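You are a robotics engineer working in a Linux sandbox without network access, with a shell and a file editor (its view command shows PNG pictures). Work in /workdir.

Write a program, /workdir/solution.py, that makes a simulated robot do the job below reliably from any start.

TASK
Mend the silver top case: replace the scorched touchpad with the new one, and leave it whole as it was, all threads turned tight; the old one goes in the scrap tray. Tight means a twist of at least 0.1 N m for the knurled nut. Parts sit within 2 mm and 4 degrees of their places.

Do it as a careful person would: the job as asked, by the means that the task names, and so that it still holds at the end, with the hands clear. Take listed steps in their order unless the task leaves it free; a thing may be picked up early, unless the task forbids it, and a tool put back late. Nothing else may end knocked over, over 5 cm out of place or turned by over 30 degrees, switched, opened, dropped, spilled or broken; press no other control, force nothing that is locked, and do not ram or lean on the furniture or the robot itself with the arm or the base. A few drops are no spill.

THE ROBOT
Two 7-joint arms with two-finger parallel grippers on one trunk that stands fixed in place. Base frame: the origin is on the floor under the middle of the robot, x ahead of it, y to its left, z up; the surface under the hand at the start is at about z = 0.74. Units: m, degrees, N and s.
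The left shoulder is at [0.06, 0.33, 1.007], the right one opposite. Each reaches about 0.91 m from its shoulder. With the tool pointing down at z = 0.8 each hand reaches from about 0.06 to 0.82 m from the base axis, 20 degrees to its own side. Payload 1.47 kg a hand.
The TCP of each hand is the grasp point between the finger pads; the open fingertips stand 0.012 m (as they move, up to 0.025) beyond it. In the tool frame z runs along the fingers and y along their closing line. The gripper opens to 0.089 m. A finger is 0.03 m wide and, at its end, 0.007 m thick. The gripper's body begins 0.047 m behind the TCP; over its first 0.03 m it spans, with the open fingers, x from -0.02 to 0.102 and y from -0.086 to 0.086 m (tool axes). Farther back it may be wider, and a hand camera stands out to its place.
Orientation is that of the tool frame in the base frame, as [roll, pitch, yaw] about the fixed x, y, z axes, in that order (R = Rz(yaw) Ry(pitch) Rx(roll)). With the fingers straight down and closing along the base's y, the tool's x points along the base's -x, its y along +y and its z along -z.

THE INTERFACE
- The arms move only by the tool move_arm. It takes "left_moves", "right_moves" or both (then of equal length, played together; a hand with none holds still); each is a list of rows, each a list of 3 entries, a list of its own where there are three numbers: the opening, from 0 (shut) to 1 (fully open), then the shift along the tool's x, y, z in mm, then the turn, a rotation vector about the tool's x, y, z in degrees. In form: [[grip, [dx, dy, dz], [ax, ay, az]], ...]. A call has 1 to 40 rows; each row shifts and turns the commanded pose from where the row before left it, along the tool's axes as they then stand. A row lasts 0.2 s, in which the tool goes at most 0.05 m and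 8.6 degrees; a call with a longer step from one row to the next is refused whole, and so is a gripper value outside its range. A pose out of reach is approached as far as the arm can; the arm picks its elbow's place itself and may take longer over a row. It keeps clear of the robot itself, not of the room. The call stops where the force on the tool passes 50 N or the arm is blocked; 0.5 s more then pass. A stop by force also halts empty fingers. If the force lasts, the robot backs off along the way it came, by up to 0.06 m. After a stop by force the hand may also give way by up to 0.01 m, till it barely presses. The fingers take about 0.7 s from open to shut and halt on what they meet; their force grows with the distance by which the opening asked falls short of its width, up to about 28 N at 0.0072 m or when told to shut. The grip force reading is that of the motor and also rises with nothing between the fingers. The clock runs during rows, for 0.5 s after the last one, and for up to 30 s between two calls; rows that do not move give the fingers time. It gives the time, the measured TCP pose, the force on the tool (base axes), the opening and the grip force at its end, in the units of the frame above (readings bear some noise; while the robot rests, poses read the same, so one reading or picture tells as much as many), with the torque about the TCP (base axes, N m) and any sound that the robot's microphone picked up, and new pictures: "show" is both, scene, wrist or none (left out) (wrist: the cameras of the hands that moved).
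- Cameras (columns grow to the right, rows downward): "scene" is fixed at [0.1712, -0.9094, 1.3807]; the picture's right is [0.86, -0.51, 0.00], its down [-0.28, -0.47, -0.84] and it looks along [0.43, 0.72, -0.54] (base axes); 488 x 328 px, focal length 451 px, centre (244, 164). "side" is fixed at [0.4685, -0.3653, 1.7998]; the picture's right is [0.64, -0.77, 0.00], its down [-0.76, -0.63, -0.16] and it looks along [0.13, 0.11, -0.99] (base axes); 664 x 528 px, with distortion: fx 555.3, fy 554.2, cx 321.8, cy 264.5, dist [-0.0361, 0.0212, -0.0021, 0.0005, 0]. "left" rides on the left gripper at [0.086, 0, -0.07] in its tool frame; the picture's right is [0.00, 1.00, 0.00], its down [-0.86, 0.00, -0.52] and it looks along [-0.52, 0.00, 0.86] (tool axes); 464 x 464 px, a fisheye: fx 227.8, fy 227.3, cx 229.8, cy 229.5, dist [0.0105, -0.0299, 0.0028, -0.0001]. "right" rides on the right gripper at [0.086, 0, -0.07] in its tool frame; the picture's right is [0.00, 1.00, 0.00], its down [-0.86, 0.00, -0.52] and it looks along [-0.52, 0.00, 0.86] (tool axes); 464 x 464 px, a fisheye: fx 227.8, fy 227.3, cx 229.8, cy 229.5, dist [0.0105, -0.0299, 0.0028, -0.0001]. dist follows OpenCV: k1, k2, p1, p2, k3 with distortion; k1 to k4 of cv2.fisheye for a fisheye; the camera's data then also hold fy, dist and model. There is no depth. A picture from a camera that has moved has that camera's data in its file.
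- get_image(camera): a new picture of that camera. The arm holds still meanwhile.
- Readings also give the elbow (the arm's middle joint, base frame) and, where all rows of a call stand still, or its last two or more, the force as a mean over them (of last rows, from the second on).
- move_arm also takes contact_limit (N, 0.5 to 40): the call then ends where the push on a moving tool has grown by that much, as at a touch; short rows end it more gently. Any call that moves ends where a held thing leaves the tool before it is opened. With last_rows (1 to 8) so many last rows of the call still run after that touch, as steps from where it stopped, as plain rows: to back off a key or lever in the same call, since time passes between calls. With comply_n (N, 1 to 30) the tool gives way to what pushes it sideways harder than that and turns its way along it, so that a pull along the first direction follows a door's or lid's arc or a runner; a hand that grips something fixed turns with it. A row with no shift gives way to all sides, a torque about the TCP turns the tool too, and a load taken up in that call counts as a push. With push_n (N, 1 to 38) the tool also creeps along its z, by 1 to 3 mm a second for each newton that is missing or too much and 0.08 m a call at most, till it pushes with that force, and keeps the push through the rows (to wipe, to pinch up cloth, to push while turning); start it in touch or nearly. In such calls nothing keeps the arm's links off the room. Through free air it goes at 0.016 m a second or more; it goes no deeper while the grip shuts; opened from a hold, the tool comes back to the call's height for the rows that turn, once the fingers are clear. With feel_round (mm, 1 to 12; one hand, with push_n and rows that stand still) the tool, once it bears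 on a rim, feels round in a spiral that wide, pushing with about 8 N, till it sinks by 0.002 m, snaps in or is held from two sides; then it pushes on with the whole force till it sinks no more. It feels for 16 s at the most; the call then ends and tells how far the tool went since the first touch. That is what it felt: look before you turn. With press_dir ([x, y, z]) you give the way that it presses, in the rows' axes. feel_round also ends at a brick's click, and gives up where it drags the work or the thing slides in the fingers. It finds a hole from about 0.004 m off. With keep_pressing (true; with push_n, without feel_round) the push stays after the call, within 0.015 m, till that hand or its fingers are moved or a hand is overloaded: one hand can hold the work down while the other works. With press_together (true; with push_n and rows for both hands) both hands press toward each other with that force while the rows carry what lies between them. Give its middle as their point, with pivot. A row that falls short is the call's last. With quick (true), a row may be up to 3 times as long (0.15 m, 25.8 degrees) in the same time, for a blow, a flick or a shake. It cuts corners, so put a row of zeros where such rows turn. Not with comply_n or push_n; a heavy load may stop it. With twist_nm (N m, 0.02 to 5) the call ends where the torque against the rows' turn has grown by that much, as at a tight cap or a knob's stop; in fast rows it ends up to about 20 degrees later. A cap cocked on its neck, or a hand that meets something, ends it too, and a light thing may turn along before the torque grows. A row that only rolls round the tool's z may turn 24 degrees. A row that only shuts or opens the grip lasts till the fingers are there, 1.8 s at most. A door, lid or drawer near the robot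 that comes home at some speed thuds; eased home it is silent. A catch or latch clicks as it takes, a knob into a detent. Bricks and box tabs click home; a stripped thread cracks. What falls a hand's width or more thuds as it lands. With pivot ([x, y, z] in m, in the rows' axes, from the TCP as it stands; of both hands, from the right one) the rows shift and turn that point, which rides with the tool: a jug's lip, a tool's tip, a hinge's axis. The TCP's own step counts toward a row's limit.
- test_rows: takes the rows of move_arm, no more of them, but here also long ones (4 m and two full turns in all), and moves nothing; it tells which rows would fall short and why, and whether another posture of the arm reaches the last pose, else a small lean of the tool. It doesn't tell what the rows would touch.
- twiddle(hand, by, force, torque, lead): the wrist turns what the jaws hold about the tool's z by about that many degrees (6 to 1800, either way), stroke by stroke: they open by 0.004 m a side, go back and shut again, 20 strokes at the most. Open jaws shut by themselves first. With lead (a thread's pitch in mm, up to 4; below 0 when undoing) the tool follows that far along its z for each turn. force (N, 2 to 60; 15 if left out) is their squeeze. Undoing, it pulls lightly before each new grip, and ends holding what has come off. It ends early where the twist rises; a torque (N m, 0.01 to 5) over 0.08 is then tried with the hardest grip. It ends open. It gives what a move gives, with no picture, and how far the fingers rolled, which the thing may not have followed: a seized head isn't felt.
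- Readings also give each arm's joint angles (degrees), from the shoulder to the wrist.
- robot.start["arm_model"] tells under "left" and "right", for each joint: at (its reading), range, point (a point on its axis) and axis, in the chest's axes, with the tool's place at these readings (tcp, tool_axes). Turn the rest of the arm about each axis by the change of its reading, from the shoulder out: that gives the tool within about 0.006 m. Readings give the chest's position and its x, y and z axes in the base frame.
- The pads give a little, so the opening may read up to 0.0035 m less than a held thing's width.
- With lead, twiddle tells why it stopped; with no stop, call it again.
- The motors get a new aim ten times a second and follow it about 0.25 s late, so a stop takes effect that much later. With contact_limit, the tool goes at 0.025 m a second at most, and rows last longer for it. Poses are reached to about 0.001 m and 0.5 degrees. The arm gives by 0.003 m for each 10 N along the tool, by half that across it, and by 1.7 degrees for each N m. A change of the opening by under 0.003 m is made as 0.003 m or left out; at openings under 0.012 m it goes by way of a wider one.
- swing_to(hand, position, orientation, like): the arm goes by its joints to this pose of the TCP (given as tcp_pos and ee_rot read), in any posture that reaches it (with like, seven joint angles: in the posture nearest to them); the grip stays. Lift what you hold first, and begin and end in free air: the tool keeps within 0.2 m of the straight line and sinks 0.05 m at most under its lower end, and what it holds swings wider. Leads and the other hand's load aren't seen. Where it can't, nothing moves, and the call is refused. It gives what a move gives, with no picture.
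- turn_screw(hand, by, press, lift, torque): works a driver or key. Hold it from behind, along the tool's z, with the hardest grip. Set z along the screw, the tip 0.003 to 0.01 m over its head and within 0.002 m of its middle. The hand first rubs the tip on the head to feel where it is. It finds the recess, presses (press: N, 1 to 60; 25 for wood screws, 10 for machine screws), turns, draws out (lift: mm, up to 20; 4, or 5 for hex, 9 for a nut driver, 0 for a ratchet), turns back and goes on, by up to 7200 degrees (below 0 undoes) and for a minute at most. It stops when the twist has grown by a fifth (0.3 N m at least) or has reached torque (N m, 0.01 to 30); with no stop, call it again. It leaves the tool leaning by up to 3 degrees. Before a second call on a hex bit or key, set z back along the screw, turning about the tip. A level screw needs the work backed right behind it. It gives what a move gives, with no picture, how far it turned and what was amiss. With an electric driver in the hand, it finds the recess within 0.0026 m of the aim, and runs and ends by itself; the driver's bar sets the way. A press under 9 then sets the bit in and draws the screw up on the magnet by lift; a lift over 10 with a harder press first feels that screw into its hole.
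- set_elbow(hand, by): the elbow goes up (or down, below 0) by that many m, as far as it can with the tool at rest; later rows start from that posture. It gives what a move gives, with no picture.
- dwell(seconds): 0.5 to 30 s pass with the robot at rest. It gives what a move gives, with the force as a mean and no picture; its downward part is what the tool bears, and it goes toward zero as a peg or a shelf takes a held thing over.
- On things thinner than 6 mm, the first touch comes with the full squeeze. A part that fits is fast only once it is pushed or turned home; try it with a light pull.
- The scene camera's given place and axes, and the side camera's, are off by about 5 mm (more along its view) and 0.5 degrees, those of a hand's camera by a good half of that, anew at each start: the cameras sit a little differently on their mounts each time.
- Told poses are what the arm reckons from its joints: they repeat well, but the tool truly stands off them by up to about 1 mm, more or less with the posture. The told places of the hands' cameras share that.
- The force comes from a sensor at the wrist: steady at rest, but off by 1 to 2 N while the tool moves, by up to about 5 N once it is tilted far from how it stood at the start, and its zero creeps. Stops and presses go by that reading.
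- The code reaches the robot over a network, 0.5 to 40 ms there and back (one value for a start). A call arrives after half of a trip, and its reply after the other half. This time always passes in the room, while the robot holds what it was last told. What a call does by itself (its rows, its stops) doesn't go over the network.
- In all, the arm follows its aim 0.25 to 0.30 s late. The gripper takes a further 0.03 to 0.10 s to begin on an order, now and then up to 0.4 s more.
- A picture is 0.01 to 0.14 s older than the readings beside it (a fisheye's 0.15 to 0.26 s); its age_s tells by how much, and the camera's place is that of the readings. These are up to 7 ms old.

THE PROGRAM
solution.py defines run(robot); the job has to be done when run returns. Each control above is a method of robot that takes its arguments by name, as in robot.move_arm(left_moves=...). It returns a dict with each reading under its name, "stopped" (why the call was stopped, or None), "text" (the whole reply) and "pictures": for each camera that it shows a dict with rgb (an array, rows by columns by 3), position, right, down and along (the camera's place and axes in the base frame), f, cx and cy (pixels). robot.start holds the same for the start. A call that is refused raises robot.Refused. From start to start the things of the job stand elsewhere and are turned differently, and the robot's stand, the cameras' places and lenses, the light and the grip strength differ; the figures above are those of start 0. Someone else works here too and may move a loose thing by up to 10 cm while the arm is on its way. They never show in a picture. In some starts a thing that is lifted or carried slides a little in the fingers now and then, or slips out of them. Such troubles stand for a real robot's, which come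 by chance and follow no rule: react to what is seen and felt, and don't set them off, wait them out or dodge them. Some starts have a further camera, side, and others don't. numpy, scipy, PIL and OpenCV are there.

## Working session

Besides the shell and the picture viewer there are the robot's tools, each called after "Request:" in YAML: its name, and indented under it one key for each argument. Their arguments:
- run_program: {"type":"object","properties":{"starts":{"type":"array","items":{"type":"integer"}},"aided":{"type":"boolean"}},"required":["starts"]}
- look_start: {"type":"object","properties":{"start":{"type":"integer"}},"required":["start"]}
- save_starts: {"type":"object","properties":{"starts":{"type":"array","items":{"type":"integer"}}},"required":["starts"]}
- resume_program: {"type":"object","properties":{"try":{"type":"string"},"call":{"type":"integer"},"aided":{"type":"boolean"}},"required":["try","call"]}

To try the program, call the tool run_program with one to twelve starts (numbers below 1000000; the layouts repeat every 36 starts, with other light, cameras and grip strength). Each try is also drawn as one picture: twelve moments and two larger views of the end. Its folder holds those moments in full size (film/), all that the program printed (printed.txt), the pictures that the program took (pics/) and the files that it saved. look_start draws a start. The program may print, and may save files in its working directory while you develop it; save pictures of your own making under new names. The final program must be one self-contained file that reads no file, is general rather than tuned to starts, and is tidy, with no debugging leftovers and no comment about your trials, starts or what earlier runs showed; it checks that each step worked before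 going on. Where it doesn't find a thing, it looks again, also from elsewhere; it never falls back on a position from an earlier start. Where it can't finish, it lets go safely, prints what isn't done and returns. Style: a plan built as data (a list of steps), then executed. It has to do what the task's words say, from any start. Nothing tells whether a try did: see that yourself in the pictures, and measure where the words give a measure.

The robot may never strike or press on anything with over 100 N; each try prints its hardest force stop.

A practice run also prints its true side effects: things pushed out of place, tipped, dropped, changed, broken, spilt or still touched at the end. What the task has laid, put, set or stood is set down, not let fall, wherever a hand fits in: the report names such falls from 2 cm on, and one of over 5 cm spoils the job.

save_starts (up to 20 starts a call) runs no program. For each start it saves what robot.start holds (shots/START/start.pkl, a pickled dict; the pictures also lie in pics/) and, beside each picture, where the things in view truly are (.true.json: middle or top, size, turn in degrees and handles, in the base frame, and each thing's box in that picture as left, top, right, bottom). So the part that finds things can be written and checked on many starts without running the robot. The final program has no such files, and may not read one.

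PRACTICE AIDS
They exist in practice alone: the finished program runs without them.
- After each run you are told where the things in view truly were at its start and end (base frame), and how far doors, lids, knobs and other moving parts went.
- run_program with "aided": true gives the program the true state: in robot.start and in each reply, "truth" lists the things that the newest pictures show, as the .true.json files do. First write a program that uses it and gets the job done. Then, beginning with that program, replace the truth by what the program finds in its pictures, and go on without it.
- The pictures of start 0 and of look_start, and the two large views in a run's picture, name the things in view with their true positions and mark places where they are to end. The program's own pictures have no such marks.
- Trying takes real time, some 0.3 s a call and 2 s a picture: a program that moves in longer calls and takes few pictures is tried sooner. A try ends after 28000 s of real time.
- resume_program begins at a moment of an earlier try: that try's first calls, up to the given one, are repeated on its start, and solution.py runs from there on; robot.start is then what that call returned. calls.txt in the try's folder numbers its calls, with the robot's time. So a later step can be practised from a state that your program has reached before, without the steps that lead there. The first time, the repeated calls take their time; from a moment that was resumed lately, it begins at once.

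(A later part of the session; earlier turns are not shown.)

```bash
cd /workdir; sed -n 420,800p src/main.py
```

```text
def nudge(values):
    return pose(values[:3] * MM, values[3:6])


def solve(errors_at, values, spread, tolerance):
    """Gauss-Newton steps that pay little heed to errors beyond the tolerance."""
    stiffness = (0.5 / (np.array(spread) + 1e-4)) ** 2
    for _ in range(5):
        errors = errors_at(values)
        slopes = np.column_stack([(errors_at(values + step) - errors) / 0.01 for step in 0.01 * np.eye(len(values))])
        weighted = slopes.T / (1 + (errors / tolerance) ** 2) ** 2
        values = values - np.linalg.solve(weighted @ slopes + np.diag(stiffness), weighted @ errors + stiffness * values)
    return values


def fit(views, outlines, guess, spread, reach):
    """Moves a part from the guess till its outlines lie on the pictures' edges, seeking them within the reach."""
    values = np.zeros(6)
    for width in np.geomspace(reach, MM, 4):
        traces = [Trace(view, outlines, guess @ nudge(values), width) for view in views]
        values = solve(lambda v: np.concatenate([trace.errors(guess @ nudge(v)) for trace in traces]),
                       values, spread, 1.2 * width / MM)
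    return guess @ nudge(values)


def agreement(view, outlines, frame):
    """For each outline, the share of its points in sight that lie on an edge of the picture."""
    trace = Trace(view, outlines, frame, MM)
    hits, in_sight, total = (np.bincount(owners, minlength=len(outlines)) for owners in (
        trace.owners[trace.found][np.abs(trace.errors(frame)) < 1], trace.owners[trace.in_sight], trace.owners))
    return hits / np.maximum(in_sight, total / 3)


# ------------------------------------------------------------------ the things
# A part's frame is at the middle of its underside, with y along its length. The case's frame is on its
# floor midway between the studs, with x toward the keyboard. Seated parts are turned as the case is.

TABLE_HEIGHT = 0.74
FLOOR_ABOVE_TABLE = 7 * MM
STUD_Y, STUD_TOP = 70 * MM, 12 * MM
GUIDE_TOP, COLLAR_TOP, NUT_SEAT, THREAD_TOP = mm(3, 4, 5.5, 10.5)
LANE_X = 41 * MM
TRAY_HALF, TRAY_FLOOR, TRAY_RIM = mm(55, 80), 4 * MM, 24 * MM
THREAD_PITCH = 0.8 * MM
STROKE_LEAD = THREAD_PITCH * 2 * WRIST_LIMIT / 360
TIGHT_TORQUES = (0.17, 0.14)     # the second in case the fingers slip before they reach the first

COLLAR = [circle(np.array([0, 0, COLLAR_TOP]), 4.75 * MM, "gold", 32)]
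NUT_HOLE = circle(mm(0, 0, 11), 2.1 * MM, "gold", 12, hollow=True)
NUT = [circle(mm(0, 0, 11), 8.7 * MM, "gold", 24), NUT_HOLE]
NUT_BODY = np.vstack([circle(mm(0, 0, z), 9 * MM, "gold", 24).points for z in (-5, 5)])
BRACKET = [circle(mm(0, y, 2.1), 1.5 * MM, "light", 8, hollow=True) for y in range(-40, 41, 16)]
BOARD = rectangle(mm(0, 0, 4), 29 * MM, 50 * MM, "green", 3 * MM)
CONNECTOR = rectangle(mm(11, 0, 12), 7 * MM, 12 * MM, "light", 2 * MM)
LABEL = patch(mm(14, -31, 4), 4 * MM, 11 * MM)


def spot_nuts(view, middle, half):
    discs = Overhead(view, middle + mm(0, 0, 5.5), half, MM).shapes("is gold", 9.5 * MM, 9.5 * MM, 0.3, rounded=True)
    discs.sort(key=lambda disc: apart(disc, pose(middle)))
    return [fit([view], NUT, raised(disc, -5.5 * MM), SLIDING, 3 * MM) for disc in discs]


def fit_tilted_nut(views, guess):
    """The pose of a nut's middle, tilted any way, by its silhouettes; None if they aren't those of a nut."""
    middle = apply(guess, mm(0, 0, 5.5))
    bearings = circle(np.zeros(3), 1, "gold", 16).points
    extents = [(view.blob("is gold", middle) @ bearings[:, :2].T).max(0) + 0.9 for view in views]

    def errors(frame):
        corners = [view.project(apply(frame, NUT_BODY)) for view in views]
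        return np.concatenate([(pixels @ bearings[:, :2].T).max(0) - extent for pixels, extent in zip(corners, extents)])

    def refined(start):
        return start @ nudge(solve(lambda v: errors(start @ nudge(v)), np.zeros(6), (20, 20, 20, 40, 40, 0), 10))

    best = min((refined(refined(pose(middle, 50 * axis))) for axis in bearings[::2]), key=lambda f: np.abs(errors(f)).mean())
    D.log('      body', D.six(best), round(tilt_of(best)), np.abs(errors(best)).mean().round(2))  #DEV
    return best if np.abs(errors(best)).mean() < 1.2 else None


def spot_brackets(view, middle, half):
    """Finds rows of six evenly spaced dark dots."""
    overhead = Overhead(view, middle, half, 0.6 * MM)
    light = np.log(cv2.GaussianBlur(overhead.layer("light"), (0, 0), 1) + 10)
    ring = cv2.circle(np.zeros((15, 15), np.uint8), (7, 7), 6, 1)
    contrast = (cv2.erode(light, ring) - light) * overhead.seen
    cells = overhead.peaks(contrast, 0.12, 3 * MM, 80)
    dots, strengths = np.array([overhead.points[cell] for cell in cells]), np.array([contrast[cell] for cell in cells])
    eye, rows = place_of(view.camera), []
    for index, first in enumerate(dots):
        for last in dots[:index]:
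            length = np.linalg.norm(last - first)
            gaps = np.linalg.norm(np.linspace(first, last, 6)[:, None] - dots, axis=2)
            if 0.065 < length < 0.1 and gaps.min(1).max() < 2 * MM:
                centre = eye + ((first + last) / 2 - eye) * 0.08 / length - mm(0, 0, 2.1)
                heading = math.degrees(math.atan2(first[0] - last[0], last[1] - first[1]))
                rows.append((strengths[gaps.argmin(1)].min(), level(centre, wrap(heading, 180))))
    rows.sort(key=lambda row: -row[0])
    return [fit([view], BRACKET, frame, UNROLLED, 1.5 * MM) for _, frame in rows[:3]]


def spot_pads(view, middle, half, faulty):
    """Finds touchpads that do, or do not, bear the red label."""
    found = []
    for board in Overhead(view, middle + mm(0, 0, 4), half, 2 * MM).shapes("is green", 29 * MM, 50 * MM, 0.2):
        board = fit([view], [BOARD], raised(board, -4 * MM), FREE, 8 * MM)
        for flip in (0, 180):
            frame = fit([view], [BOARD, CONNECTOR], board @ level(heading=flip), FREE, 2.5 * MM)
            red = view.mean("is red", apply(frame, LABEL))
            if red > 0.2 if faulty else red < 0.1:
                found.append(frame)
    return found


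def spot_trays(view, middle, half):
    rim = Overhead(view, middle + (0, 0, 0.7 * TRAY_RIM), half, 3 * MM).shapes("is red", *TRAY_HALF, 0.25)
    return [raised(frame, -0.7 * TRAY_RIM) for frame in rim]


def spot_case(view, middle, half):
    """The case's frame, roughly, from two nuts with the green board beside them."""
    nuts = spot_nuts(view, middle + (0, 0, NUT_SEAT), half)
    for right in nuts:
        for left in nuts:
            if abs(apart(left, right) - 2 * STUD_Y) < 10 * MM:
                case = frame_of_studs(place_of(right), place_of(left), middle[2])
                if view.mean("is green", apply(case, patch(mm(30, -5, 4), 12 * MM, 42 * MM))) > 0.2:
                    return case
    return None


def frame_of_studs(right, left, height):
    return level((*(right + left)[:2] / 2, height), math.degrees(math.atan2(right[0] - left[0], left[1] - right[1])))


def adjust_camera(views, frames, guess):
    """The turn and shift of the camera on its mount that make the views of the seated bracket agree, and the
    bracket's pose. Its height is the guess's. Leaves the views corrected."""
    holes = [replace(NUT_HOLE, points=NUT_HOLE.points + (0, y, NUT_SEAT - COLLAR_TOP)) for y in (-STUD_Y, STUD_Y)]
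    told, values = [view.camera for view in views], np.zeros(12)
    traces = [Trace(view, BRACKET, frame, MM) for view, frame in zip(views, frames)]
    for tolerance in (20, 2, 1, 0.7):
        values = solve(lambda v: np.concatenate([trace.errors(guess @ nudge(v[6:]), camera @ nudge(v))
                                                 for trace, camera in zip(traces, told)]),
                       values, (3, 3, 3, 0.3, 0.3, 0.3, 20, 20, 0, 0, 0, 15), tolerance)
        for view, camera in zip(views, told):
            view.camera = camera @ nudge(values)
        traces = [Trace(view, BRACKET + holes, guess @ nudge(values[6:]), MM) for view in views]
    D.log('   calib', values.round(2), D.six(guess @ nudge(values[6:])), [float(np.sqrt(np.mean(t.errors(guess @ nudge(values[6:])) ** 2)).round(2)) for t in traces])  #DEV
    return nudge(values), guess @ nudge(values[6:])


@dataclass
class Part:
    """A loose part: how it is seen, held and placed, and what is known of it."""
    name: str
    kind: str
    spot: Callable          # (view, middle, half) -> poses where it may be
    outlines: list
    spread: tuple           # how a fit may move it where it lies
    held_outlines: list     # those that the fingers leave in sight
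    held_spread: tuple      # how it may slide between the fingers
    symmetry: float         # a turn after which it looks the same
    heights: tuple          # from which it can be made out
    stand_off: float        # how far ahead of the fingers it is best seen
    width: float            # between the fingers
    grips: list             # poses of the fingertips in the part's frame, the better first
    depth: float            # how far the fingertips reach below the top of what they hold
    corners: np.ndarray     # of its underside
    seat: np.ndarray        # its place in the case
    lip: float              # the height above its seat at which it meets the studs or the guides
    rest: np.ndarray        # where on the case it can wait
    frame: np.ndarray = None
    lean: float = 0.0       # of a nut that isn't on its face; its frame stays level, with y along the lean
    grip: np.ndarray = None
    misses: int = 0
    run_down: bool = False
    tight: bool = False

    def shows_in(self, view, frame):
        shares = agreement(view, self.outlines, frame)
        D.log('      shows', self.name, D.six(frame), shares.round(2))  #DEV
        return shares.min() > 0.5 and shares.mean() > 0.7

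    def measure(self, views, guess):
        """Its pose and lean, fitted to the views or to the last one alone; None if they don't show it."""
        frame = fit(views, self.outlines, guess, self.spread, 3 * MM)
        if self.shows_in(views[-1], frame):
            return frame, 0.0
        if self.kind == "nut" and (body := fit_tilted_nut(views, guess)) is not None:
            x, y, _ = body[:3, 2]
            foot = (*place_of(body)[:2], apply(body, NUT_BODY)[:, 2].min())
            return level(foot, wrap(math.degrees(math.atan2(-x, y)), 180)), tilt_of(body)
        return self.measure(views[1:], guess) if len(views) > 1 else None

    def lowest(self, frame):
        return apply(frame, self.corners)[:, 2].min()

    def offsets(self, frame, place):
        """How far the part's corners stand aside from a place at most, and how high each is above it."""
        off = apply(between(place, frame), self.corners) - self.corners
        return np.abs(off[:, :2]).max(), off[:, 2]

    def is_at(self, place, sideways, height):
        aside, above = self.offsets(self.frame, place)
        D.log('   is_at', self.name, round(aside / MM, 2), (above / MM).round(2))  #DEV
        return aside < sideways and above.max() < height and self.lean < 15

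    def in_fingers(self, tool):
        """Its pose in the tool's frame once the fingers have shut on it and so turned it square to them."""
        tips = between(tool, self.frame @ self.grip)
        return pose(place_of(tips) * (1, 0, 1), turn_of(tips) * (0, 1, 0)) @ np.linalg.inv(self.grip)


def underside(half_x, half_y):
    return np.array([mm(x, y, 0) for x in (-half_x, half_x) for y in (-half_y, half_y)])


def make_nut(name, side):
    return Part(name, "nut", spot_nuts, NUT, UPRIGHT, NUT, SLIDING, symmetry=1, heights=(0.11,), stand_off=0.065,
                width=18 * MM, grips=[downward(mm(0, 0, 3.3), heading) for heading in (-90, 90, 180, 0, -135, 135)],
                depth=7.7 * MM, corners=np.zeros((1, 3)), seat=level((0, side * STUD_Y, NUT_SEAT)),
                lip=STUD_TOP - NUT_SEAT, rest=level(mm(0, side * 115, 0)))


def make_bracket(name):
    return Part(name, "bracket", spot_brackets, BRACKET, UNROLLED, BRACKET, UNROLLED,
                symmetry=180, heights=(0.11,), stand_off=0.02,
                width=22 * MM, grips=[downward(mm(0, -29, 3.2), -90), downward(mm(0, 29, 3.2), 90)],
                depth=6.8 * MM, corners=underside(0, 70), seat=level((0, 0, COLLAR_TOP)),
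                lip=STUD_TOP - COLLAR_TOP, rest=level(mm(88, 0, 3)))


def make_pad(name, faulty):
    return Part(name, "pad", partial(spot_pads, faulty=faulty), [BOARD, CONNECTOR], FREE, [BOARD], UNROLLED,
                symmetry=360, heights=(0.2, 0.11), stand_off=0.035,
                width=14 * MM, grips=[downward(mm(11, 0, 5.5), heading) for heading in (-90, 90)],
                depth=6.5 * MM, corners=underside(29, 50), seat=level(mm(16, 0, 0)),
                lip=GUIDE_TOP, rest=level((LANE_X, 0, GUIDE_TOP)))


# ------------------------------------------------------------------ seeing and handling

SEARCH_X, SEARCH_Y = (0.3, 0.75), (-0.75, 0.12)
CLEARANCE = 6 * MM      # enough for a part that slides a little in the fingers
OVER_STUDS, OVER_TRAY = STUD_TOP + CLEARANCE, TRAY_RIM + CLEARANCE
SHALLOW = 3.7 * MM      # a grip so much higher on a stray nut stays above the bracket's end
SEATING_SHIFTS = [(0, 0), (0, 0), (0.5, 0), (-0.5, 0), (0, 0.6), (0, -0.6)]


class Worker:
    """The right hand with its camera, and what it has learnt of the table."""

    def __init__(self, robot):
        self.robot, self.hand = robot, Hand(robot, "right")
        parts = [make_nut("right nut", -1), make_nut("left nut", 1), make_bracket("bracket"),
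                 make_pad("scorched touchpad", faulty=True), make_pad("new touchpad", faulty=False)]
        self.parts = {part.name: part for part in parts}
        self.nuts = [part for part in parts if part.kind == "nut"]
        self.case = self.tray = None
        self.table = TABLE_HEIGHT
        self.held = self.in_hand = None
        self.gains, self.correction, self.mounts = np.ones(3), np.eye(4), []

    def look(self):
        """A view from where the hand is. The camera's told pose is steadier than the tool's, so both come from it."""
        picture = self.hand.picture()
        camera = told_camera(picture)
        self.mounts.append(between(self.hand.pose, camera))
        tool = camera @ np.linalg.inv(np.mean(self.mounts, axis=0))
        D.saw(self, picture, camera, tool)  #DEV
        return View(picture, camera @ self.correction, tool, self.hand.width, self.gains)

    def fly(self, target):
        """Takes the empty hand to the target, above everything on the table."""
        rise = self.table + 0.062 - self.hand.aim[2, 3]
        if rise > MM:
            self.hand.lift(rise)
        self.hand.travel(target)

    def look_from(self, tool):
        self.fly(leaned_into_reach(tool))
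        return self.look()

    def sweep(self, near, heights):
        """Views of the table from each height, those closest to a pose first; with the square that each covers."""
        for height in heights:
            spacing = 1.3 * height
            xs, ys = (np.arange(low + spacing / 2, high, spacing) for low, high in (SEARCH_X, SEARCH_Y))
            places = sorted((pose((x, y, 0)) for x in xs for y in ys), key=lambda place: apart(place, near))
            for place, heading in [(near, -90), *((place, 180) for place in (near, *places))]:
                middle = np.array([*place_of(place)[:2], self.table + FLOOR_ABOVE_TABLE])
                tool = downward(middle + (0, 0, height), heading) @ pose((-0.04, 0, 0))
                if in_reach(tool) and abs(self.hand.wrist_at(tool)) < WRIST_LIMIT:
                    with suppress(Trouble):
                        self.fly(tool)
                    yield self.look(), middle, height + 0.08

    def recognise(self, part, view, middle, half):
        """Seeks the part in a view; if it is there, notes its pose."""
        twins = [other.frame for other in self.parts.values()
                 if other is not part and other.kind == part.kind and other.frame is not None]
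        for guess in part.spot(view, middle, half):
            if measured := part.measure([view], guess):
                frame, _ = measured
                plausible = -0.012 < frame[2, 3] - self.table < 0.04 and tilt_of(frame) < 50
                if plausible and all(apart(frame, twin) > 10 * MM for twin in twins):
                    part.frame = squared(frame, self.case, part.symmetry)
                    return True
        return False

    def grips_for(self, part):
        """The grips that the wrist can take, with those that came to nothing put last."""
        grips = [grip for grip in part.grips if abs(self.hand.wrist_at(part.frame @ grip)) < WRIST_LIMIT]
        first = part.misses // 2 % len(grips)
        return grips[first:] + grips[:first]

    def look_closely(self, part, grip):
        """A view of the place where the part was last; None if it isn't about there."""
        over = downward(apply(part.frame, place_of(grip)), heading_of(part.frame @ grip))
        view = self.look_from(over @ pose((-part.stand_off, 0, -0.075)))
        return view if self.recognise(part, view, place_of(part.frame), 0.12) else None

    def find(self, part):
        """Finds the part, first where it was last, then all over the table. Gives a close view of it."""
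        for grip in [] if part.frame is None else self.grips_for(part)[:2]:
            if view := self.look_closely(part, grip):
                return view
        near = self.case @ pose((0, -0.28, 0)) if part.frame is None else part.frame
        for sight in self.sweep(near, part.heights):
            if self.recognise(part, *sight) and (view := self.look_closely(part, self.grips_for(part)[0])):
                return view
        raise Trouble(f"the {part.name} is nowhere to be seen")

    def find_tray(self):
        near = self.case @ pose((0.1, 0.25, 0)) if self.tray is None else self.tray
        for view, middle, half in self.sweep(near, (0.2,)):
            if trays := spot_trays(view, np.array([*middle[:2], self.table]), half):
                self.tray = squared(trays[0], self.case, 180)
                D.log('   tray', D.six(self.tray))  #DEV
                return
        raise Trouble("the scrap tray is nowhere to be seen")

    def measure_case(self):
        """The case has play in its jig: measures it anew by the collars of the bare studs, seen from straight above."""
        studs = []
        for nut in self.nuts:
            collar = self.case @ pose(place_of(nut.seat) * (1, 1, 0))
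            view = self.look_from(collar @ downward((0, 0, 0.056), -90) @ pose((-0.086, 0, 0)))
            collar = fit([view], COLLAR, collar, SLIDING, 3 * MM)
            D.log('   collar', D.six(collar), agreement(view, COLLAR, collar))  #DEV
            if agreement(view, COLLAR, collar)[0] > 0.5:
                studs.append(place_of(collar))
        if len(studs) == 2 and abs(np.linalg.norm(studs[1] - studs[0]) - 2 * STUD_Y) < 1.5 * MM:
            self.case = frame_of_studs(*studs, self.case[2, 3])
            D.log('   case', D.six(self.case), np.linalg.norm(studs[1] - studs[0]))  #DEV

    def tool_to_grip(self, part):
        return leaned_into_reach(part.frame @ part.grip @ pose((0, 0, -finger_reach(part.width))))

    def hover_over(self, part):
        """Finds the part, chooses a grip, puts the open fingers over it and measures it again from there."""
        first = self.find(part)
        part.grip = self.grips_for(part)[0]
        self.fly(raised(self.tool_to_grip(part), 0.03))
        self.hand.jaws(part.width + 8 * MM)
        measured = part.measure([first, self.look()], part.frame)
        if not measured or np.linalg.norm(place_of(between(part.frame, measured[0]))) > 15 * MM:
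            part.misses += 1
            raise Trouble(f"the {part.name} isn't where it just was")
        part.frame, part.lean = measured
        part.grip = self.grips_for(part)[0]
        D.found(self, part)  #DEV

    def pinch(self, part):
        """Lowers the hovering fingers round the part and shuts them. Gives its pose in the tool's frame."""
        part.misses += 1
        tool = self.tool_to_grip(part)
```

```bash
cd /workdir; sed -n 800,1160p src/main.py
```

```text
        tool = self.tool_to_grip(part)
        self.hand.travel(tool @ pose((0, 0, -part.depth - 5 * MM)))
        if self.hand.move(tool, stride=2 * MM, contact_limit=3):
            if np.linalg.norm(place_of(between(tool, self.hand.aim))) > part.depth - 3 * MM:
                raise Trouble(f"the fingers don't get down beside the {part.name}")
            self.hand.lift(0.5 * MM)
        self.hand.grasp(part.width)
        part.misses = 0
        return part.in_fingers(self.hand.pose)

    def take(self, part):
        self.in_hand, self.held = self.pinch(part), part

    def held_frame(self):
        return self.hand.aim @ self.in_hand

    def lift_to(self, height):
        """Lifts the held part straight up till all of it is that far above the case's floor."""
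        rise = self.case[2, 3] + height - self.held.lowest(self.held_frame())
        if rise > 0 and self.hand.lift(rise, stride=3 * MM, contact_limit=8):
            raise Trouble(f"the {self.held.name} doesn't come free")

    def carry(self, *frames):
        for frame in frames:
            tool = leaned_into_reach(frame @ np.linalg.inv(self.in_hand))
            self.hand.travel(raised(tool, frame[2, 3] - self.held.lowest(tool @ self.in_hand)), stride=0.015)

    def measure_held(self):
        """Sees how the held part sits in the fingers; gives its pose. A nut has to sit as it was taken,
        since a slide downward would look like one sideways."""
        part, view = self.held, self.look()
        expected = view.tool @ self.in_hand
        guesses = [expected]
        if part.kind == "bracket":
            guesses += [squared(frame, expected, 180) for frame in spot_brackets(view, place_of(expected), 0.07)]
        for guess in guesses:
            frame = fit([view], part.held_outlines, guess, part.held_spread, 6 * MM)
            shares = agreement(view, part.held_outlines, frame)
            D.log('   held', part.name, 'in case', D.six(between(self.case, frame)), 'slid', D.six(between(expected, frame)), shares.round(2))  #DEV
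            if shares.min() > 0.3 and shares.mean() > 0.5 and (part.kind != "nut" or apart(frame, expected) < 2 * MM):
                self.in_hand = between(view.tool, frame)
                return frame
        raise Trouble(f"the {part.name} doesn't sit right in the fingers")

    def line_up(self, target):
        """Brings the held part to the target, by what the camera sees of it. It comes from above each time,
        as the arm follows very short moves poorly."""
        self.carry(target)
        for gain in (1.0, 0.6, 0.6):
            frame = self.measure_held()
            aside, above = self.held.offsets(frame, target)
            if aside < 0.4 * MM and np.abs(above).max() < 1.5 * MM:
                return
            error = between(frame, target)
            aim = frame @ pose(gain * place_of(error), gain * turn_of(error)) @ between(frame, self.hand.aim)
            self.hand.play([between(self.hand.aim, raised(aim, 4 * MM)), between(raised(aim, 4 * MM), aim)])

    def let_go(self):
        part, self.held = self.held, None
        part.frame = squared(self.held_frame(), self.case, part.symmetry)
        self.hand.jaws(part.width + 8 * MM)

    def set_down(self, floor):
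        """Lowers the held part till it touches what lies at about that height, and lets go."""
        fall = self.held.lowest(self.held_frame()) - floor - 4 * MM
        if not (self.hand.lift(-fall, stride=3 * MM, contact_limit=4) or self.hand.feel_down(16 * MM)):
            raise Trouble(f"nothing bears the {self.held.name}")
        self.let_go()

    def park(self):
        """Sets the held part down at its place of rest."""
        rest = self.case @ self.held.rest
        height = OVER_STUDS if apart(self.held_frame(), rest) < 0.12 else OVER_TRAY
        self.lift_to(height)
        self.carry(raised(rest, height - self.held.rest[2, 3]))
        self.set_down(rest[2, 3])

    def seat(self):
        """Lowers the held part into its place, and lets go once it is seen to be past its lip."""
        part, hand = self.held, self.hand
        seat = self.case @ part.seat
        for shift in SEATING_SHIFTS:
            self.lift_to(part.seat[2, 3] + part.lip + CLEARANCE)
            self.line_up(raised(seat @ pose(mm(*shift, 0)), part.lip + CLEARANCE))
            hand.feel_down(part.lip + 2 * CLEARANCE, force=4)
            if part.kind == "nut":
                hand.lift(-2 * MM, stride=MM)
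                hand.roll(WRIST_LIMIT - hand.wrist)
            part.frame = self.measure_held()
            if part.is_at(seat, 3 * MM, part.lip - 0.9 * MM):
                self.let_go()
                return
        raise Trouble(f"the {part.name} doesn't go into its place")

    def strokes(self, nut, count, direction):
        """Turns the pinched nut by long strokes of the wrist, following its thread. Ends holding it."""
        hand = self.hand
        guards = {"twist_nm": TIGHT_TORQUES[0] / 2} if direction > 0 else {}
        for _ in range(count):
            hand.jaws(nut.width + 7 * MM)
            hand.roll(-direction * WRIST_LIMIT - hand.wrist)
            hand.grasp(nut.width)
            if hand.roll(direction * 2 * WRIST_LIMIT, **guards):
                return
            hand.lift(-direction * STROKE_LEAD)

    def recover(self):
        """After trouble: sets down whatever is held, and raises the open hand."""
        hand, setbacks = self.hand, (Trouble, self.robot.Refused)
        with suppress(*setbacks):
            if self.held and hand.held_width:
                self.park()
        with suppress(*setbacks):
            if self.held and hand.held_width:
                hand.feel_down(0.06)
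        with suppress(*setbacks):
            if part := self.held:
                self.let_go()
                part.frame = level((*place_of(part.frame)[:2], self.case[2, 3]), heading_of(part.frame))
            elif hand.opening == 0:
                hand.jaws(hand.width + 8 * MM)
            hand.lift(0.03)


# ------------------------------------------------------------------ the steps and their goals
# Those that take a part begin with the open fingers over it.

class Job(Worker):
    def clear_left_hand(self):
        left = Hand(self.robot, "left")
        left.travel(pose((0.33, 0.38, 1.05), turn_of(left.aim)))

    def locate_case(self):
        for sight in self.sweep(pose((np.mean(SEARCH_X), SHOULDER[1], 0)), (0.2, 0.11)):
            self.case = spot_case(*sight)
            if self.case is not None:
                D.log('   case', D.six(self.case))  #DEV
                return
        raise Trouble("the top case is nowhere to be seen")

    def view_bracket(self):
        """Views of the seated bracket from all sides, each with the pose that it shows."""
        sights = []
        for heading, back in [(-90, 0.03), (180, 0.03), (90, 0.03), (180, 0.075), (-90, 0.06)]:
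            view = self.look_from(self.case @ downward((0, 0, 0.056), heading) @ pose((-back, 0, 0)))
            rows = [row for row in spot_brackets(view, apply(self.case, mm(0, 0, 6)), 0.07) if apart(row, self.case) < 0.02]
            sights += [(view, squared(row, self.case, 180)) for row in rows[:1]]
        if len(sights) < 4:
            self.locate_case()
            raise Trouble("the bracket isn't in sight")
        return zip(*sights)

    def feel_floor(self):
        """The height of the case's floor, felt with the shut fingers."""
        self.hand.jaws(0.0)
        self.fly(self.case @ self.nuts[0].rest @ downward((0, 0, 0.04), -90))
        if not self.hand.feel_down(0.03):
            raise Trouble("the case's floor wasn't felt")
        floor = self.look().tool[2, 3] - finger_reach(0.0)
        self.hand.lift(0.03)
        self.hand.jaws(self.nuts[0].width + 8 * MM)
        return floor

    def calibrate(self):
        """Finds the camera's colour cast by the silver case, and how it really sits by the bracket."""
        self.correction = np.eye(4)
        views, frames = self.view_bracket()
        palm_rest = np.vstack([apply(self.case, patch(mm(0, y, 0), 0.02, 0.015)) for y in (-110, 110)])
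        grey = np.nanmean([[view.mean(layer, palm_rest) for layer in "rgb"] for view in views], axis=0)
        self.gains = self.gains * grey.mean() / grey
        floor = self.feel_floor()
        guess = level((*np.mean(frames, axis=0)[:2, 3], floor + COLLAR_TOP), heading_of(frames[0]))
        correction, bracket = adjust_camera(views, frames, guess)
        if not all(self.parts["bracket"].shows_in(view, bracket) for view in views):
            raise Trouble("the views of the bracket don't agree")
        self.correction, self.case, self.table = correction, raised(bracket, -COLLAR_TOP), floor - FLOOR_ABOVE_TABLE
        for part in (*self.nuts, self.parts["bracket"], self.parts["scorched touchpad"]):
            part.frame = self.case @ part.seat

    def is_parked(self, part):
        return part.is_at(self.case @ part.rest, 12 * MM, 4 * MM)

    def is_seated(self, part):
        return part.is_at(self.case @ part.seat, 3 * MM, 0.6 * part.lip)

    def is_on_stud(self, nut):
        return nut.is_at(self.case @ nut.seat, 3.5 * MM, nut.lip)

    def is_down(self, nut):
        return nut.is_at(self.case @ nut.seat, 3.5 * MM, 2.2 * MM)

    def is_started(self, nut):
        """The right way up, a nut stops on top of the thread; upside down, it sinks without being turned."""
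        return self.is_on_stud(nut) and (nut.run_down or not self.is_down(nut))

    def is_tight(self, nut):
        return nut.tight and self.is_down(nut)

    def is_in_tray(self, pad):
        self.find_tray()
        corners = apply(between(self.tray, pad.frame), pad.corners)
        D.log('   in tray', (corners / MM).round(0).tolist())  #DEV
        return (np.abs(corners[:, :2]) < TRAY_HALF + 3 * MM).all() and corners[:, 2].max() < TRAY_FLOOR + 6 * MM

    def move_aside(self, part):
        if part.lean > 65:
            # A nut that has toppled lies with its top away from its stud.
            return self.tip(part, -np.sign(between(part.frame, self.case @ part.seat)[1, 3]), 0, 50)
        if part.kind == "nut":
            part.grip = raised(part.grip, SHALLOW)
        self.take(part)
        self.park()

    def tip(self, nut, side, first_pitch, last_pitch):
        """Parks a nut a quarter turn over, by pitching the hand. That side of it (+y or -y) comes up."""
        grips = [grip for grip in self.grips_for(nut) if abs(grip[1, 0]) > 0.9]
        nut.grip = raised(max(grips, key=lambda grip: side * grip[1, 0]), SHALLOW) @ pose(turn=(0, first_pitch, 0))
        self.take(nut)
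        self.lift_to(OVER_STUDS + CLEARANCE)
        self.in_hand = self.in_hand @ nut.grip @ pose(turn=(0, first_pitch - last_pitch, 0)) @ np.linalg.inv(nut.grip)
        self.park()

    def unscrew(self, nut):
        if not self.is_on_stud(nut):
            return self.move_aside(nut)
        rise = self.case[2, 3] + THREAD_TOP - nut.frame[2, 3]
        in_hand = self.pinch(nut)
        self.strokes(nut, max(math.ceil(rise / STROKE_LEAD), 1), -1)
        for _ in range(4):
            if not self.hand.lift(3 * MM, stride=MM, contact_limit=4):
                self.held, self.in_hand = nut, in_hand
                return self.park()
            self.strokes(nut, 1, -1)
        raise Trouble(f"the {nut.name} doesn't come off")

    def scrap(self, pad):
        """Carries the pad low, and along a lane that is clear of the studs and nuts, to the tray."""
        self.hover_over(pad)
        self.take(pad)
        along = between(self.case, pad.frame)[1, 3]
        if along < 0.1:
            self.lift_to(OVER_STUDS)
            self.carry(*(self.case @ pose((LANE_X, y, OVER_STUDS)) for y in (along + 0.01, 0.11)))
        self.lift_to(OVER_TRAY)
        above = raised(self.tray, FLOOR_ABOVE_TABLE + OVER_TRAY)
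        if apart(above, self.held_frame()) > 0.15:
            self.carry(above @ pose((0, -0.13, 0)))
        self.carry(above)
        self.set_down(self.table + TRAY_FLOOR)

    def fit_pad(self, pad):
        self.measure_case()
        self.hover_over(pad)
        self.take(pad)
        self.lift_to(OVER_STUDS)
        if between(self.case, pad.frame)[1, 3] < -0.15:
            self.carry(self.case @ pose((LANE_X, -0.17, OVER_STUDS)))
        self.carry(self.case @ pose((LANE_X, -0.01, OVER_STUDS)), self.case @ raised(pad.seat, STUD_TOP))
        self.seat()

    def fit_bracket(self, bracket):
        if not self.is_parked(bracket):
            return self.move_aside(bracket)
        self.measure_case()
        self.hover_over(bracket)
        self.take(bracket)
        self.seat()

    def start_nut(self, nut):
        nut.run_down = False
        if self.is_down(nut):
            return self.tip(nut, np.sign(nut.seat[1, 3]), -20, 55)
        if not self.is_parked(nut):
            return self.move_aside(nut)
        self.take(nut)
        self.seat()

    def tighten(self, nut):
        """Runs the nut down by long strokes, and leaves the last turns to the robot's own feel."""
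        jammed, nut.tight = nut.tight, False
        if jammed:
            return self.unscrew(nut)
        if not self.is_started(nut):
            return self.start_nut(nut)
        seat = self.case @ nut.seat
        fall = nut.frame[2, 3] - seat[2, 3] - 0.5 * MM
        self.pinch(nut)
        nut.run_down = True
        self.strokes(nut, int(fall / STROKE_LEAD), 1)
        nut.tight = any(self.hand.twist_tight(THREAD_PITCH, torque) for torque in TIGHT_TORQUES)
        nut.frame = seat

    def withdraw(self):
        self.fly(leaned_into_reach(raised(self.hand.aim, 0.15)))


@dataclass
class Step:
    """Work on a part that goes on till its goal is seen; or, with no part, work that checks itself."""
    name: str
    work: Callable
    part: str = None
    goal: Callable = None

    def attempt(self, job):
        """Tells whether the step is done."""
        if self.part is None:
            self.work(job)
            return True
        part = job.parts[self.part]
        job.hover_over(part)
        if self.goal(job, part):
            return True
        self.work(job, part)
        return False


PLAN = [
    Step("move the left hand aside", Job.clear_left_hand),
    Step("find the top case", Job.locate_case),
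    Step("calibrate the camera", Job.calibrate),
    Step("take off the right nut", Job.unscrew, "right nut", Job.is_parked),
    Step("take off the left nut", Job.unscrew, "left nut", Job.is_parked),
    Step("take off the bracket", Job.move_aside, "bracket", Job.is_parked),
    Step("put the scorched touchpad in the scrap tray", Job.scrap, "scorched touchpad", Job.is_in_tray),
    Step("fit the new touchpad", Job.fit_pad, "new touchpad", Job.is_seated),
    Step("fit the bracket", Job.fit_bracket, "bracket", Job.is_seated),
    Step("start the right nut on its stud", Job.start_nut, "right nut", Job.is_started),
    Step("start the left nut on its stud", Job.start_nut, "left nut", Job.is_started),
    Step("tighten the right nut", Job.tighten, "right nut", Job.is_tight),
    Step("tighten the left nut", Job.tighten, "left nut", Job.is_tight),
    Step("take the hand away", Job.withdraw),
]
ATTEMPTS = 12


def perform(job, step):
    for _ in range(ATTEMPTS):
        D.step(job, step.name, _)  #DEV
        try:
            if step.attempt(job):
                return True
        except (Trouble, job.robot.Refused, np.linalg.LinAlgError) as trouble:
            print(f"{step.name}: {trouble}")
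            D.log('TROUBLE', step.name, trouble)  #DEV
            job.recover()
    return False


def run(robot):
    job = Job(robot)
    if D.begin(globals(), job): return  #DEV
    for index, step in enumerate(PLAN):
        if not perform(job, step):
            job.recover()
            print("Not done:", "; ".join(step.name for step in PLAN[index:]))
            return
    print("Done: the new touchpad is fitted, both nuts are tight and the scorched touchpad is in the scrap tray.")
```

```bash
cd /workdir; cat dev/hooks.py; cat dev/sc_lib.py; cat dev/scenario.py; cat dev/dv.py; cat dev/ed.py
```

```text
import numpy as np, pickle, os, sys
from scipy.spatial.transform import Rotation
np.set_printoptions(precision=3, suppress=True, linewidth=200)
LOG=None; JOB=None; N=0; shot=None; STEP=''
def log(*a):
    global LOG
    if LOG is None: LOG=open('log.txt','w')
    t=JOB.hand.reply['time'] if JOB else 0
    print('%6.1f'%t,*a,file=LOG,flush=True)
def six(T): return '['+' '.join('%.2f'%x for x in np.r_[T[:3,3]*1000,Rotation.from_matrix(T[:3,:3]).as_rotvec(degrees=True)])+']'
def extra(r): return ' | '.join(l for l in r['text'].split('\n') if not l.startswith(('left_','right_','chest','time','left j','right j')))[:300]
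JL=None
def moved(h,rows,guards,miss):
    global JL
    if JL is None: JL=open('joints.txt','w')
    print('%6.1f'%h.reply['time'],len(rows),h.read('tcp_pos'),h.read('ee_rot'),h.read('joint angles'),extra(h.reply)[:150],file=JL,flush=True)
    r=h.reply; e=extra(r); F=np.array(h.read('ft_force'))
    if r['stopped'] or e or np.linalg.norm(F)>4: log('        mv',len(rows),guards,'F',F,'T',h.read('ft_torque'),'w',h.width,'z',h.read('tcp_pos')[2],'j7',h.wrist,e[:160])
def saw(job,picture,camera,tool):
    global N; N+=1
    pickle.dump(dict(pic=picture,camera=camera@job.correction,tool=tool,w=job.hand.width,gains=job.gains,truth=shot.get('truth'),case=job.case,table=job.table,step=STEP,in_hand=job.in_hand if job.held else None),open('v%03d.pkl'%N,'wb'))
    log('     look',N,'j7',job.hand.wrist)
def found(job,part):
    key=part.name.split()[-1] if 'pad' not in part.name else part.name
    T=[(t['centre'],t['yaw'],t['tilt']) for t in (shot.get('truth') or []) if 'centre' in t and key in t['name']]
    log('   FOUND',part.name,six(part.frame),'in case',six(np.linalg.inv(job.case)@part.frame),T,'lean',round(part.lean))
def step(job,name,attempt):
    global STEP; STEP=name
    log('STEP',name,attempt)
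    pickle.dump(dict(case=job.case,tray=job.tray,table=job.table,gains=job.gains,correction=job.correction,mounts=job.mounts,frames={k:p.frame for k,p in job.parts.items()}),open('s%06.1f.pkl'%job.hand.reply['time'],'wb'))
def begin(g,job):
    global JOB; JOB=job
    if os.path.exists('/workdir/dev/scenario.py'):
        ns=dict(g); exec(open('/workdir/dev/scenario.py').read(),ns); return ns['scenario'](g,job)
import pickle
def restore(job, run, n):
    d = pickle.load(open(f'/workdir/runs/{run}/v{n:03d}.pkl','rb'))
    job.case, job.table, job.gains = d['case'], d['table'], d['gains']
    job.correction = between(told_camera(d['pic']), d['camera'])
    job.mounts = [between(d['tool'], told_camera(d['pic']))]*10
def restore_state(job, f):
    d = pickle.load(open(f,'rb'))
    for k, fr in d.pop('frames').items(): job.parts[k].frame = fr
    job.__dict__.update(d)
def step(name): return next(s for s in PLAN if s.name == name)
def tr(job, key):
    r = job.robot.get_image(camera='right')
    return [(t['name'], (np.array(t['centre']) - place_of(job.case)).round(3).tolist(), t['yaw'], t['tilt'], t['foot_top_z']) for t in r.get('truth') or [] if 'centre' in t and key in t['name']]
def drop(job, part, x, y, h, key):
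    job.hover_over(part); job.take(part); job.lift_to(max(h*MM, OVER_STUDS))
    job.carry(job.case @ pose(mm(x, y, h)))
    job.hand.jaws(part.width + 8*MM)
    job.recover()
    D.log('DROPPED', part.name, x, y, h, tr(job, key))
def inject(job, L, per_step=3, seed=None):
    R = job.robot; h = job.hand; orig = R.move_arm; used = {}
    rng = np.random.default_rng(seed if seed is not None else int(R.start['pictures']['right']['rgb'].sum()) % 100000)
    class Wrapped:
        def __getattr__(self, name): return getattr(R, name)
        def move_arm(self, **kw):
            rows = kw.get('right_moves'); part = job.held
            if rows and part and h.held_width and rows[0][0] == 0 and used.get(D.STEP, 0) < per_step:
                for k, row in enumerate(rows):
                    if rng.random() < 1 - math.exp(-np.linalg.norm(row[1]) / 1000 / L[part.kind]):
                        used[D.STEP] = used.get(D.STEP, 0) + 1
                        f = rng.random(); o = (part.width + 5 * MM) / FULL_OPENING
                        cut = lambda g, f: [g, (f * np.array(row[1])).tolist(), (f * np.array(row[2])).tolist()]
                        new = rows[:k] + [cut(0, f), cut(o, 1 - f)] + [[o, *r[1:]] for r in rows[k + 1:k + 2]]
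                        r = orig(**{**kw, 'right_moves': new[:40]})
                        r = orig(right_moves=[[o, [0, 0, 0], [0, 0, 0]]])
                        h.reply = orig(right_moves=[[0, [0, 0, 0], [0, 0, 0]]]); h.aim = h.pose
                        D.log('INJECT', part.name, D.six(between(job.case, job.held_frame())), 'w', h.width, tr(job, part.name if 'pad' in part.name else part.name.split()[-1]))
                        if h.width < h.held_width - 4 * MM: h.held_width = 0.0
                        raise Trouble('injected')
            return orig(**kw)
    h.robot = Wrapped()
exec(open('/workdir/dev/sc_lib.py').read())
def scenario(g, job):
    inject(job, {'nut': 0.07, 'bracket': 0.08, 'pad': 0.2})
    for s in PLAN:
        if 'tighten' in s.name: continue
        if not perform(job, s):
            print('FAILED', s.name); return True
    print('ALL DONE')
    return True
import sys; sys.path.insert(0,'/workdir/dev'); sys.path.insert(0,'/workdir/src')
from off import sheet, pickle, glob
import main as V
from main import *
import hooks
from hooks import six
hooks.log=lambda *a:None
def lv(run,n):
    f=f'/workdir/runs/{run}/v{n:03d}.pkl'; d=pickle.load(open(f,'rb')); v=View(d['pic'],d['camera'],d['tool'],d['w'],d['gains']); v.d=d; v.name=f'{run} {n}'; return v
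def truth(v,key): return [(t['centre'],t['yaw'],t['tilt'],t['foot_top_z']) for t in v.d['truth'] or [] if 'centre' in t and key in t['name']]
def draw(v,items=(),sc=1,crop=None,at=None):
    im=cv2.resize(np.ascontiguousarray(v.lens['rgb'][:,:,::-1]),None,fx=sc,fy=sc,interpolation=cv2.INTER_CUBIC); allp=[]
    for outlines,T in items:
        for o in outlines:
            for p in v.project(apply(T,o.points)):
                allp.append(p); cv2.circle(im,tuple(((p+0.5)*sc*16-8).round().astype(int).tolist()),14,(255,0,255),-1,cv2.LINE_AA,4)
    if crop:
        c=np.clip(v.project(np.array(at)) if at is not None else np.mean(allp,0) if allp else np.array([230,200]),crop/2,464-crop/2); x,y=((c-crop/2)*sc).astype(int); im=im[y:y+int(crop*sc),x:x+int(crop*sc)].copy()
    cv2.putText(im,v.name,(4,14),0,0.45,(0,255,255),1); return im
class Src:
    def __init__(self): self.s = open('/workdir/src/main.py').read()
    def sub(self, a, b):
        assert self.s.count(a) == 1, (self.s.count(a), a)
        self.s = self.s.replace(a, b)
    def span(self, a, b, new):
        assert self.s.count(a) == 1, (self.s.count(a), a)
        i = self.s.index(a); j = self.s.index(b, i + 1)
        self.s = self.s[:i] + new + self.s[j:]
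    def save(self): open('/workdir/src/main.py', 'w').write(self.s)
```

```bash
cd /workdir; cat runs/027_start117/printed.txt; grep -n "fit the bracket" runs/027_start117/log.txt | head -3; awk '/STEP fit the bracket 0/{f=1} f' runs/027_start117/log.txt | grep -v shows | tr -s ' ' | cut -c1-260 | head -120
```

```text
take off the right nut: injected
take off the left nut: injected
take off the left nut: injected
put the scorched touchpad in the scrap tray: injected
put the scorched touchpad in the scrap tray: injected
put the scorched touchpad in the scrap tray: injected
fit the new touchpad: injected
fit the new touchpad: injected
fit the new touchpad: injected
fit the bracket: injected
fit the bracket: injected
fit the bracket: the fingers shut to 8.0 mm, not 22 mm
fit the bracket: the fingers shut to 8.0 mm, not 22 mm
fit the bracket: the fingers shut to 8.4 mm, not 22 mm
fit the bracket: the fingers shut to 8.4 mm, not 22 mm
fit the bracket: the fingers shut to 8.0 mm, not 22 mm
fit the bracket: the fingers shut to 7.6 mm, not 22 mm
fit the bracket: the fingers shut to 8.4 mm, not 22 mm
fit the bracket: the fingers shut to 6.7 mm, not 22 mm
fit the bracket: the fingers shut to 6.3 mm, not 22 mm
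fit the bracket: the fingers shut to 7.6 mm, not 22 mm
FAILED fit the bracket
289: 526.8 STEP fit the bracket 0
312: 549.7 TROUBLE fit the bracket injected
313: 551.7 STEP fit the bracket 1
 526.8 STEP fit the bracket 0
 529.1 look 74 j7 -89.4
 530.1 drift [ 0.84 -0.83 0.22]
 532.1 look 75 j7 -87.2
 532.1 FOUND bracket [591.60 -300.49 750.95 0.66 -0.00 -0.19] in case [88.67 -1.05 3.66 0.66 -0.00 -0.21] [([0.592, -0.301, 0.755], -90.0, 0)] lean 0
 532.1 is_at bracket 88.93 [-1.15 0.46 -1.15 0.46]
 532.1 is_at bracket 1.05 [-0.15 1.46 -0.15 1.46]
 533.6 drift [-0.6 1.19 0. ]
 534.6 look 76 j7 -104.6
 534.6 collar [503.15 -369.65 747.30 -0.00 0.00 0.02] [1.]
 537.1 look 77 j7 -85.7
 537.1 collar [502.95 -229.53 747.30 -0.00 0.00 0.02] [1.]
 537.1 case [503.05 -299.59 747.30 0.00 0.00 0.08] 0.1401170698263522
 539.4 look 78 j7 -89.0
 540.4 drift [ 0.06 -1.05 -0.03]
 542.2 look 79 j7 -86.4
 542.2 FOUND bracket [591.50 -300.68 750.46 0.22 0.00 -0.09] in case [88.45 -1.22 3.17 0.22 -0.00 -0.17] [([0.592, -0.301, 0.755], -90.0, 0)] lean 0
 543.1 drift [ 0.84 1.04 -0.15]
 549.7 INJECT bracket [88.05 -1.22 18.27 0.22 0.20 -0.28] w 0.0 [('touchpad bracket', [0.088, -0.002, 0.008], -90.0, 0, [0.75, 0.76])]
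 549.7 TROUBLE fit the bracket injected
 551.7 STEP fit the bracket 1
 553.7 look 80 j7 -88.9
 556.5 look 81 j7 -86.9
 556.5 FOUND bracket [590.62 -301.19 751.05 0.90 -0.00 -0.35] in case [87.56 -1.72 3.75 0.90 -0.00 -0.43] [([0.591, -0.302, 0.755], -90.0, 0)] lean 0
 556.5 is_at bracket 88.09 [-1.35 0.86 -1.35 0.86]
 556.5 is_at bracket 1.73 [-0.35 1.86 -0.35 1.86]
 557.9 drift [-0.77 0.59 -0.6 ]
 559.0 look 82 j7 -104.3
 559.0 collar [502.99 -369.65 747.30 -0.00 0.00 0.08] [1.]
 561.4 look 83 j7 -85.4
 561.4 collar [502.77 -229.54 747.30 -0.00 0.00 0.08] [1.]
 561.4 case [502.88 -299.60 747.30 0.00 0.00 0.09] 0.14011274329173154
 563.7 look 84 j7 -88.7
 566.6 look 85 j7 -86.6
 566.6 FOUND bracket [590.53 -301.31 750.69 0.52 -0.00 -0.37] in case [87.65 -1.85 3.39 0.52 -0.00 -0.46] [([0.591, -0.302, 0.755], -90.0, 0)] lean 0
 567.5 drift [ 0.76 -0.63 0.48]
 576.7 INJECT bracket [-0.38 0.09 19.09 0.32 -0.00 -0.09] w 0.0 [('touchpad bracket', [0.01, -0.0, 0.016], -90.0, 10, [0.756, 0.77])]
 576.7 TROUBLE fit the bracket injected
 578.6 STEP fit the bracket 2
 579.4 drift [-0.4 0.71 -0.4 ]
 580.5 look 86 j7 -90.6
 581.4 drift [ 0.7 -0.5 -0.51]
 583.2 look 87 j7 -87.9
 583.2 FOUND bracket [510.42 -299.24 756.80 0.30 -0.00 -0.12] in case [7.55 0.35 9.50 0.30 -0.00 -0.21] [([0.513, -0.3, 0.761], -90.0, 28)] lean 0
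 583.2 is_at bracket 7.8 [5.13 5.87 5.13 5.87]
 583.2 is_at bracket 80.7 [6.13 6.87 6.13 6.87]
 587.0 mv 1 {} F [-8.7 -0.3 4.7] T [0.11, 0.07, 0.17] w 0.008 z 0.7843 j7 -86.4 
 587.0 TROUBLE fit the bracket the fingers shut to 8.0 mm, not 22 mm
 589.2 STEP fit the bracket 3
 591.0 look 88 j7 -90.6
 594.0 look 89 j7 -86.2
 594.0 FOUND bracket [510.47 -298.64 757.12 0.36 -0.00 -0.09] in case [7.59 0.94 9.82 0.36 -0.00 -0.18] [([0.513, -0.299, 0.761], -90.0, 35)] lean 0
 594.0 is_at bracket 7.81 [5.38 6.26 5.38 6.26]
 594.0 is_at bracket 80.63 [6.38 7.26 6.38 7.26]
 597.8 mv 1 {} F [-9.2 1. 4.9] T [-0.23, 0.09, 0.12] w 0.008 z 0.7841 j7 -86.3 
 597.8 TROUBLE fit the bracket the fingers shut to 8.0 mm, not 22 mm
 600.4 STEP fit the bracket 4
 605.4 drift [-0.75 0.57 -0.4 ]
 606.4 look 90 j7 99.7
 609.4 look 91 j7 97.0
 609.4 FOUND bracket [510.71 -298.65 756.51 -0.09 -0.00 -0.12] in case [7.83 0.94 9.21 -0.09 -0.00 -0.21] [([0.513, -0.299, 0.761], -90.0, 35)] lean 0
 609.4 is_at bracket 8.08 [5.32 5.1 5.32 5.1 ]
 609.4 is_at bracket 80.42 [6.32 6.1 6.32 6.1 ]
 613.2 mv 1 {} F [-9.7 0.6 5.5] T [0.06, 0.04, -0.13] w 0.0084 z 0.7843 j7 97.7 
 613.2 TROUBLE fit the bracket the fingers shut to 8.4 mm, not 22 mm
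 615.3 STEP fit the bracket 5
 616.1 drift [-0.21 -0.76 -0.86]
 617.1 look 92 j7 100.2
 618.1 drift [0.33 0.91 0.44]
 620.1 look 93 j7 96.7
 620.1 FOUND bracket [510.72 -298.46 756.50 0.08 0.00 -0.04] in case [7.85 1.12 9.20 0.08 0.00 -0.13] [([0.513, -0.299, 0.761], -90.0, 35)] lean 0
 620.1 is_at bracket 8.01 [5.1 5.3 5.1 5.3]
 620.1 is_at bracket 80.31 [6.1 6.3 6.1 6.3]
 623.7 mv 1 {} F [-8.8 0.3 5.4] T [-0.37, 0.03, -0.17] w 0.0084 z 0.7839 j7 97.0 
 623.7 TROUBLE fit the bracket the fingers shut to 8.4 mm, not 22 mm
 625.9 STEP fit the bracket 6
 631.9 look 94 j7 -90.7
 632.9 drift [-0.34 -0.24 -0.95]
 634.9 look 95 j7 -88.5
 634.9 FOUND bracket [510.68 -298.41 757.44 0.84 -0.00 -0.06] in case [7.81 1.18 10.14 0.84 -0.00 -0.15] [([0.513, -0.299, 0.761], -90.0, 35)] lean 0
 634.9 is_at bracket 7.99 [5.11 7.17 5.11 7.17]
 634.9 is_at bracket 80.38 [6.11 8.17 6.11 8.17]
 638.7 mv 1 {} F [-10.4 0.5 4.8] T [-0.26, 0.07, 0.12] w 0.008 z 0.7844 j7 -87.7 
 638.7 TROUBLE fit the bracket the fingers shut to 8.0 mm, not 22 mm
 640.9 STEP fit the bracket 7
 642.7 look 96 j7 -90.7
 645.7 look 97 j7 -87.3
 645.7 FOUND bracket [510.66 -298.38 756.76 0.09 0.00 -0.09] in case [7.79 1.21 9.47 0.09 -0.00 -0.18] [([0.513, -0.299, 0.761], -90.0, 35)] lean 0
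 645.7 is_at bracket 8.01 [5.36 5.57 5.36 5.57]
 645.7 is_at bracket 80.43 [6.36 6.57 6.36 6.57]
 649.5 mv 1 {} F [-10.9 1.8 5.2] T [-0.26, 0.08, 0.13] w 0.0076 z 0.7843 j7 -86.3 
 649.5 TROUBLE fit the bracket the fingers shut to 7.6 mm, not 22 mm
 652.2 STEP fit the bracket 8
 658.3 look 98 j7 99.7
 661.3 look 99 j7 96.9
 661.3 FOUND bracket [510.81 -298.06 757.37 -1.05 0.00 -0.08] in case [7.94 1.53 10.07 -1.05 0.00 -0.17] [([0.513, -0.298, 0.761], -90.0, 35)] lean 0
 661.3 is_at bracket 8.15 [7.35 4.78 7.35 4.78]
 661.3 is_at bracket 80.26 [8.35 5.78 8.35 5.78]
 665.1 mv 1 {} F [-10.9 0.8 6.6] T [-0.11, 0.04, -0.16] w 0.0084 z 0.7843 j7 98.4 
 665.1 TROUBLE fit the bracket the fingers shut to 8.4 mm, not 22 mm
 667.2 STEP fit the bracket 9
 668.0 drift [-0.08 -0.4 -1.03]
 669.1 look 100 j7 99.5
 672.0 look 101 j7 96.1
 672.0 FOUND bracket [510.83 -297.97 756.84 -0.14 0.00 -0.01] in case [7.95 1.61 9.54 -0.14 0.00 -0.10] [([0.513, -0.298, 0.761], -90.0, 35)] lean 0
 672.0 is_at bracket 8.08 [5.71 5.38 5.71 5.38]
 672.0 is_at bracket 80.17 [6.71 6.38 6.71 6.38]
 672.9 drift [0.87 0.28 0.63]
 675.8 mv 1 {} F [-8.5 0.5 5.1] T [-0.12, 0.1, -0.17] w 0.0067 z 0.7852 j7 97.0 
 675.8 TROUBLE fit the bracket the fingers shut to 6.7 mm, not 22 mm
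 678.4 STEP fit the bracket 10
 684.5 look 102 j7 -90.8
 687.4 look 103 j7 -86.9
 687.4 FOUND bracket [512.07 -298.58 756.88 -0.59 0.00 -0.77] in case [9.19 1.00 9.58 -0.59 0.00 -0.86] [([0.514, -0.299, 0.762], -91.0, 25)] lean 0
 687.4 is_at bracket 10.24 [6.3 4.86 6.3 4.86]
 687.4 is_at bracket 79.85 [7.3 5.86 7.3 5.86]
 691.6 mv 1 {} F [-12. 0.6 5. ] T [-0.06, 0.08, 0.21] w 0.0063 z 0.7847 j7 -85.8 
 691.6 TROUBLE fit the bracket the fingers shut to 6.3 mm, not 22 mm
 694.2 STEP fit the bracket 11
 696.0 look 104 j7 -90.3
```

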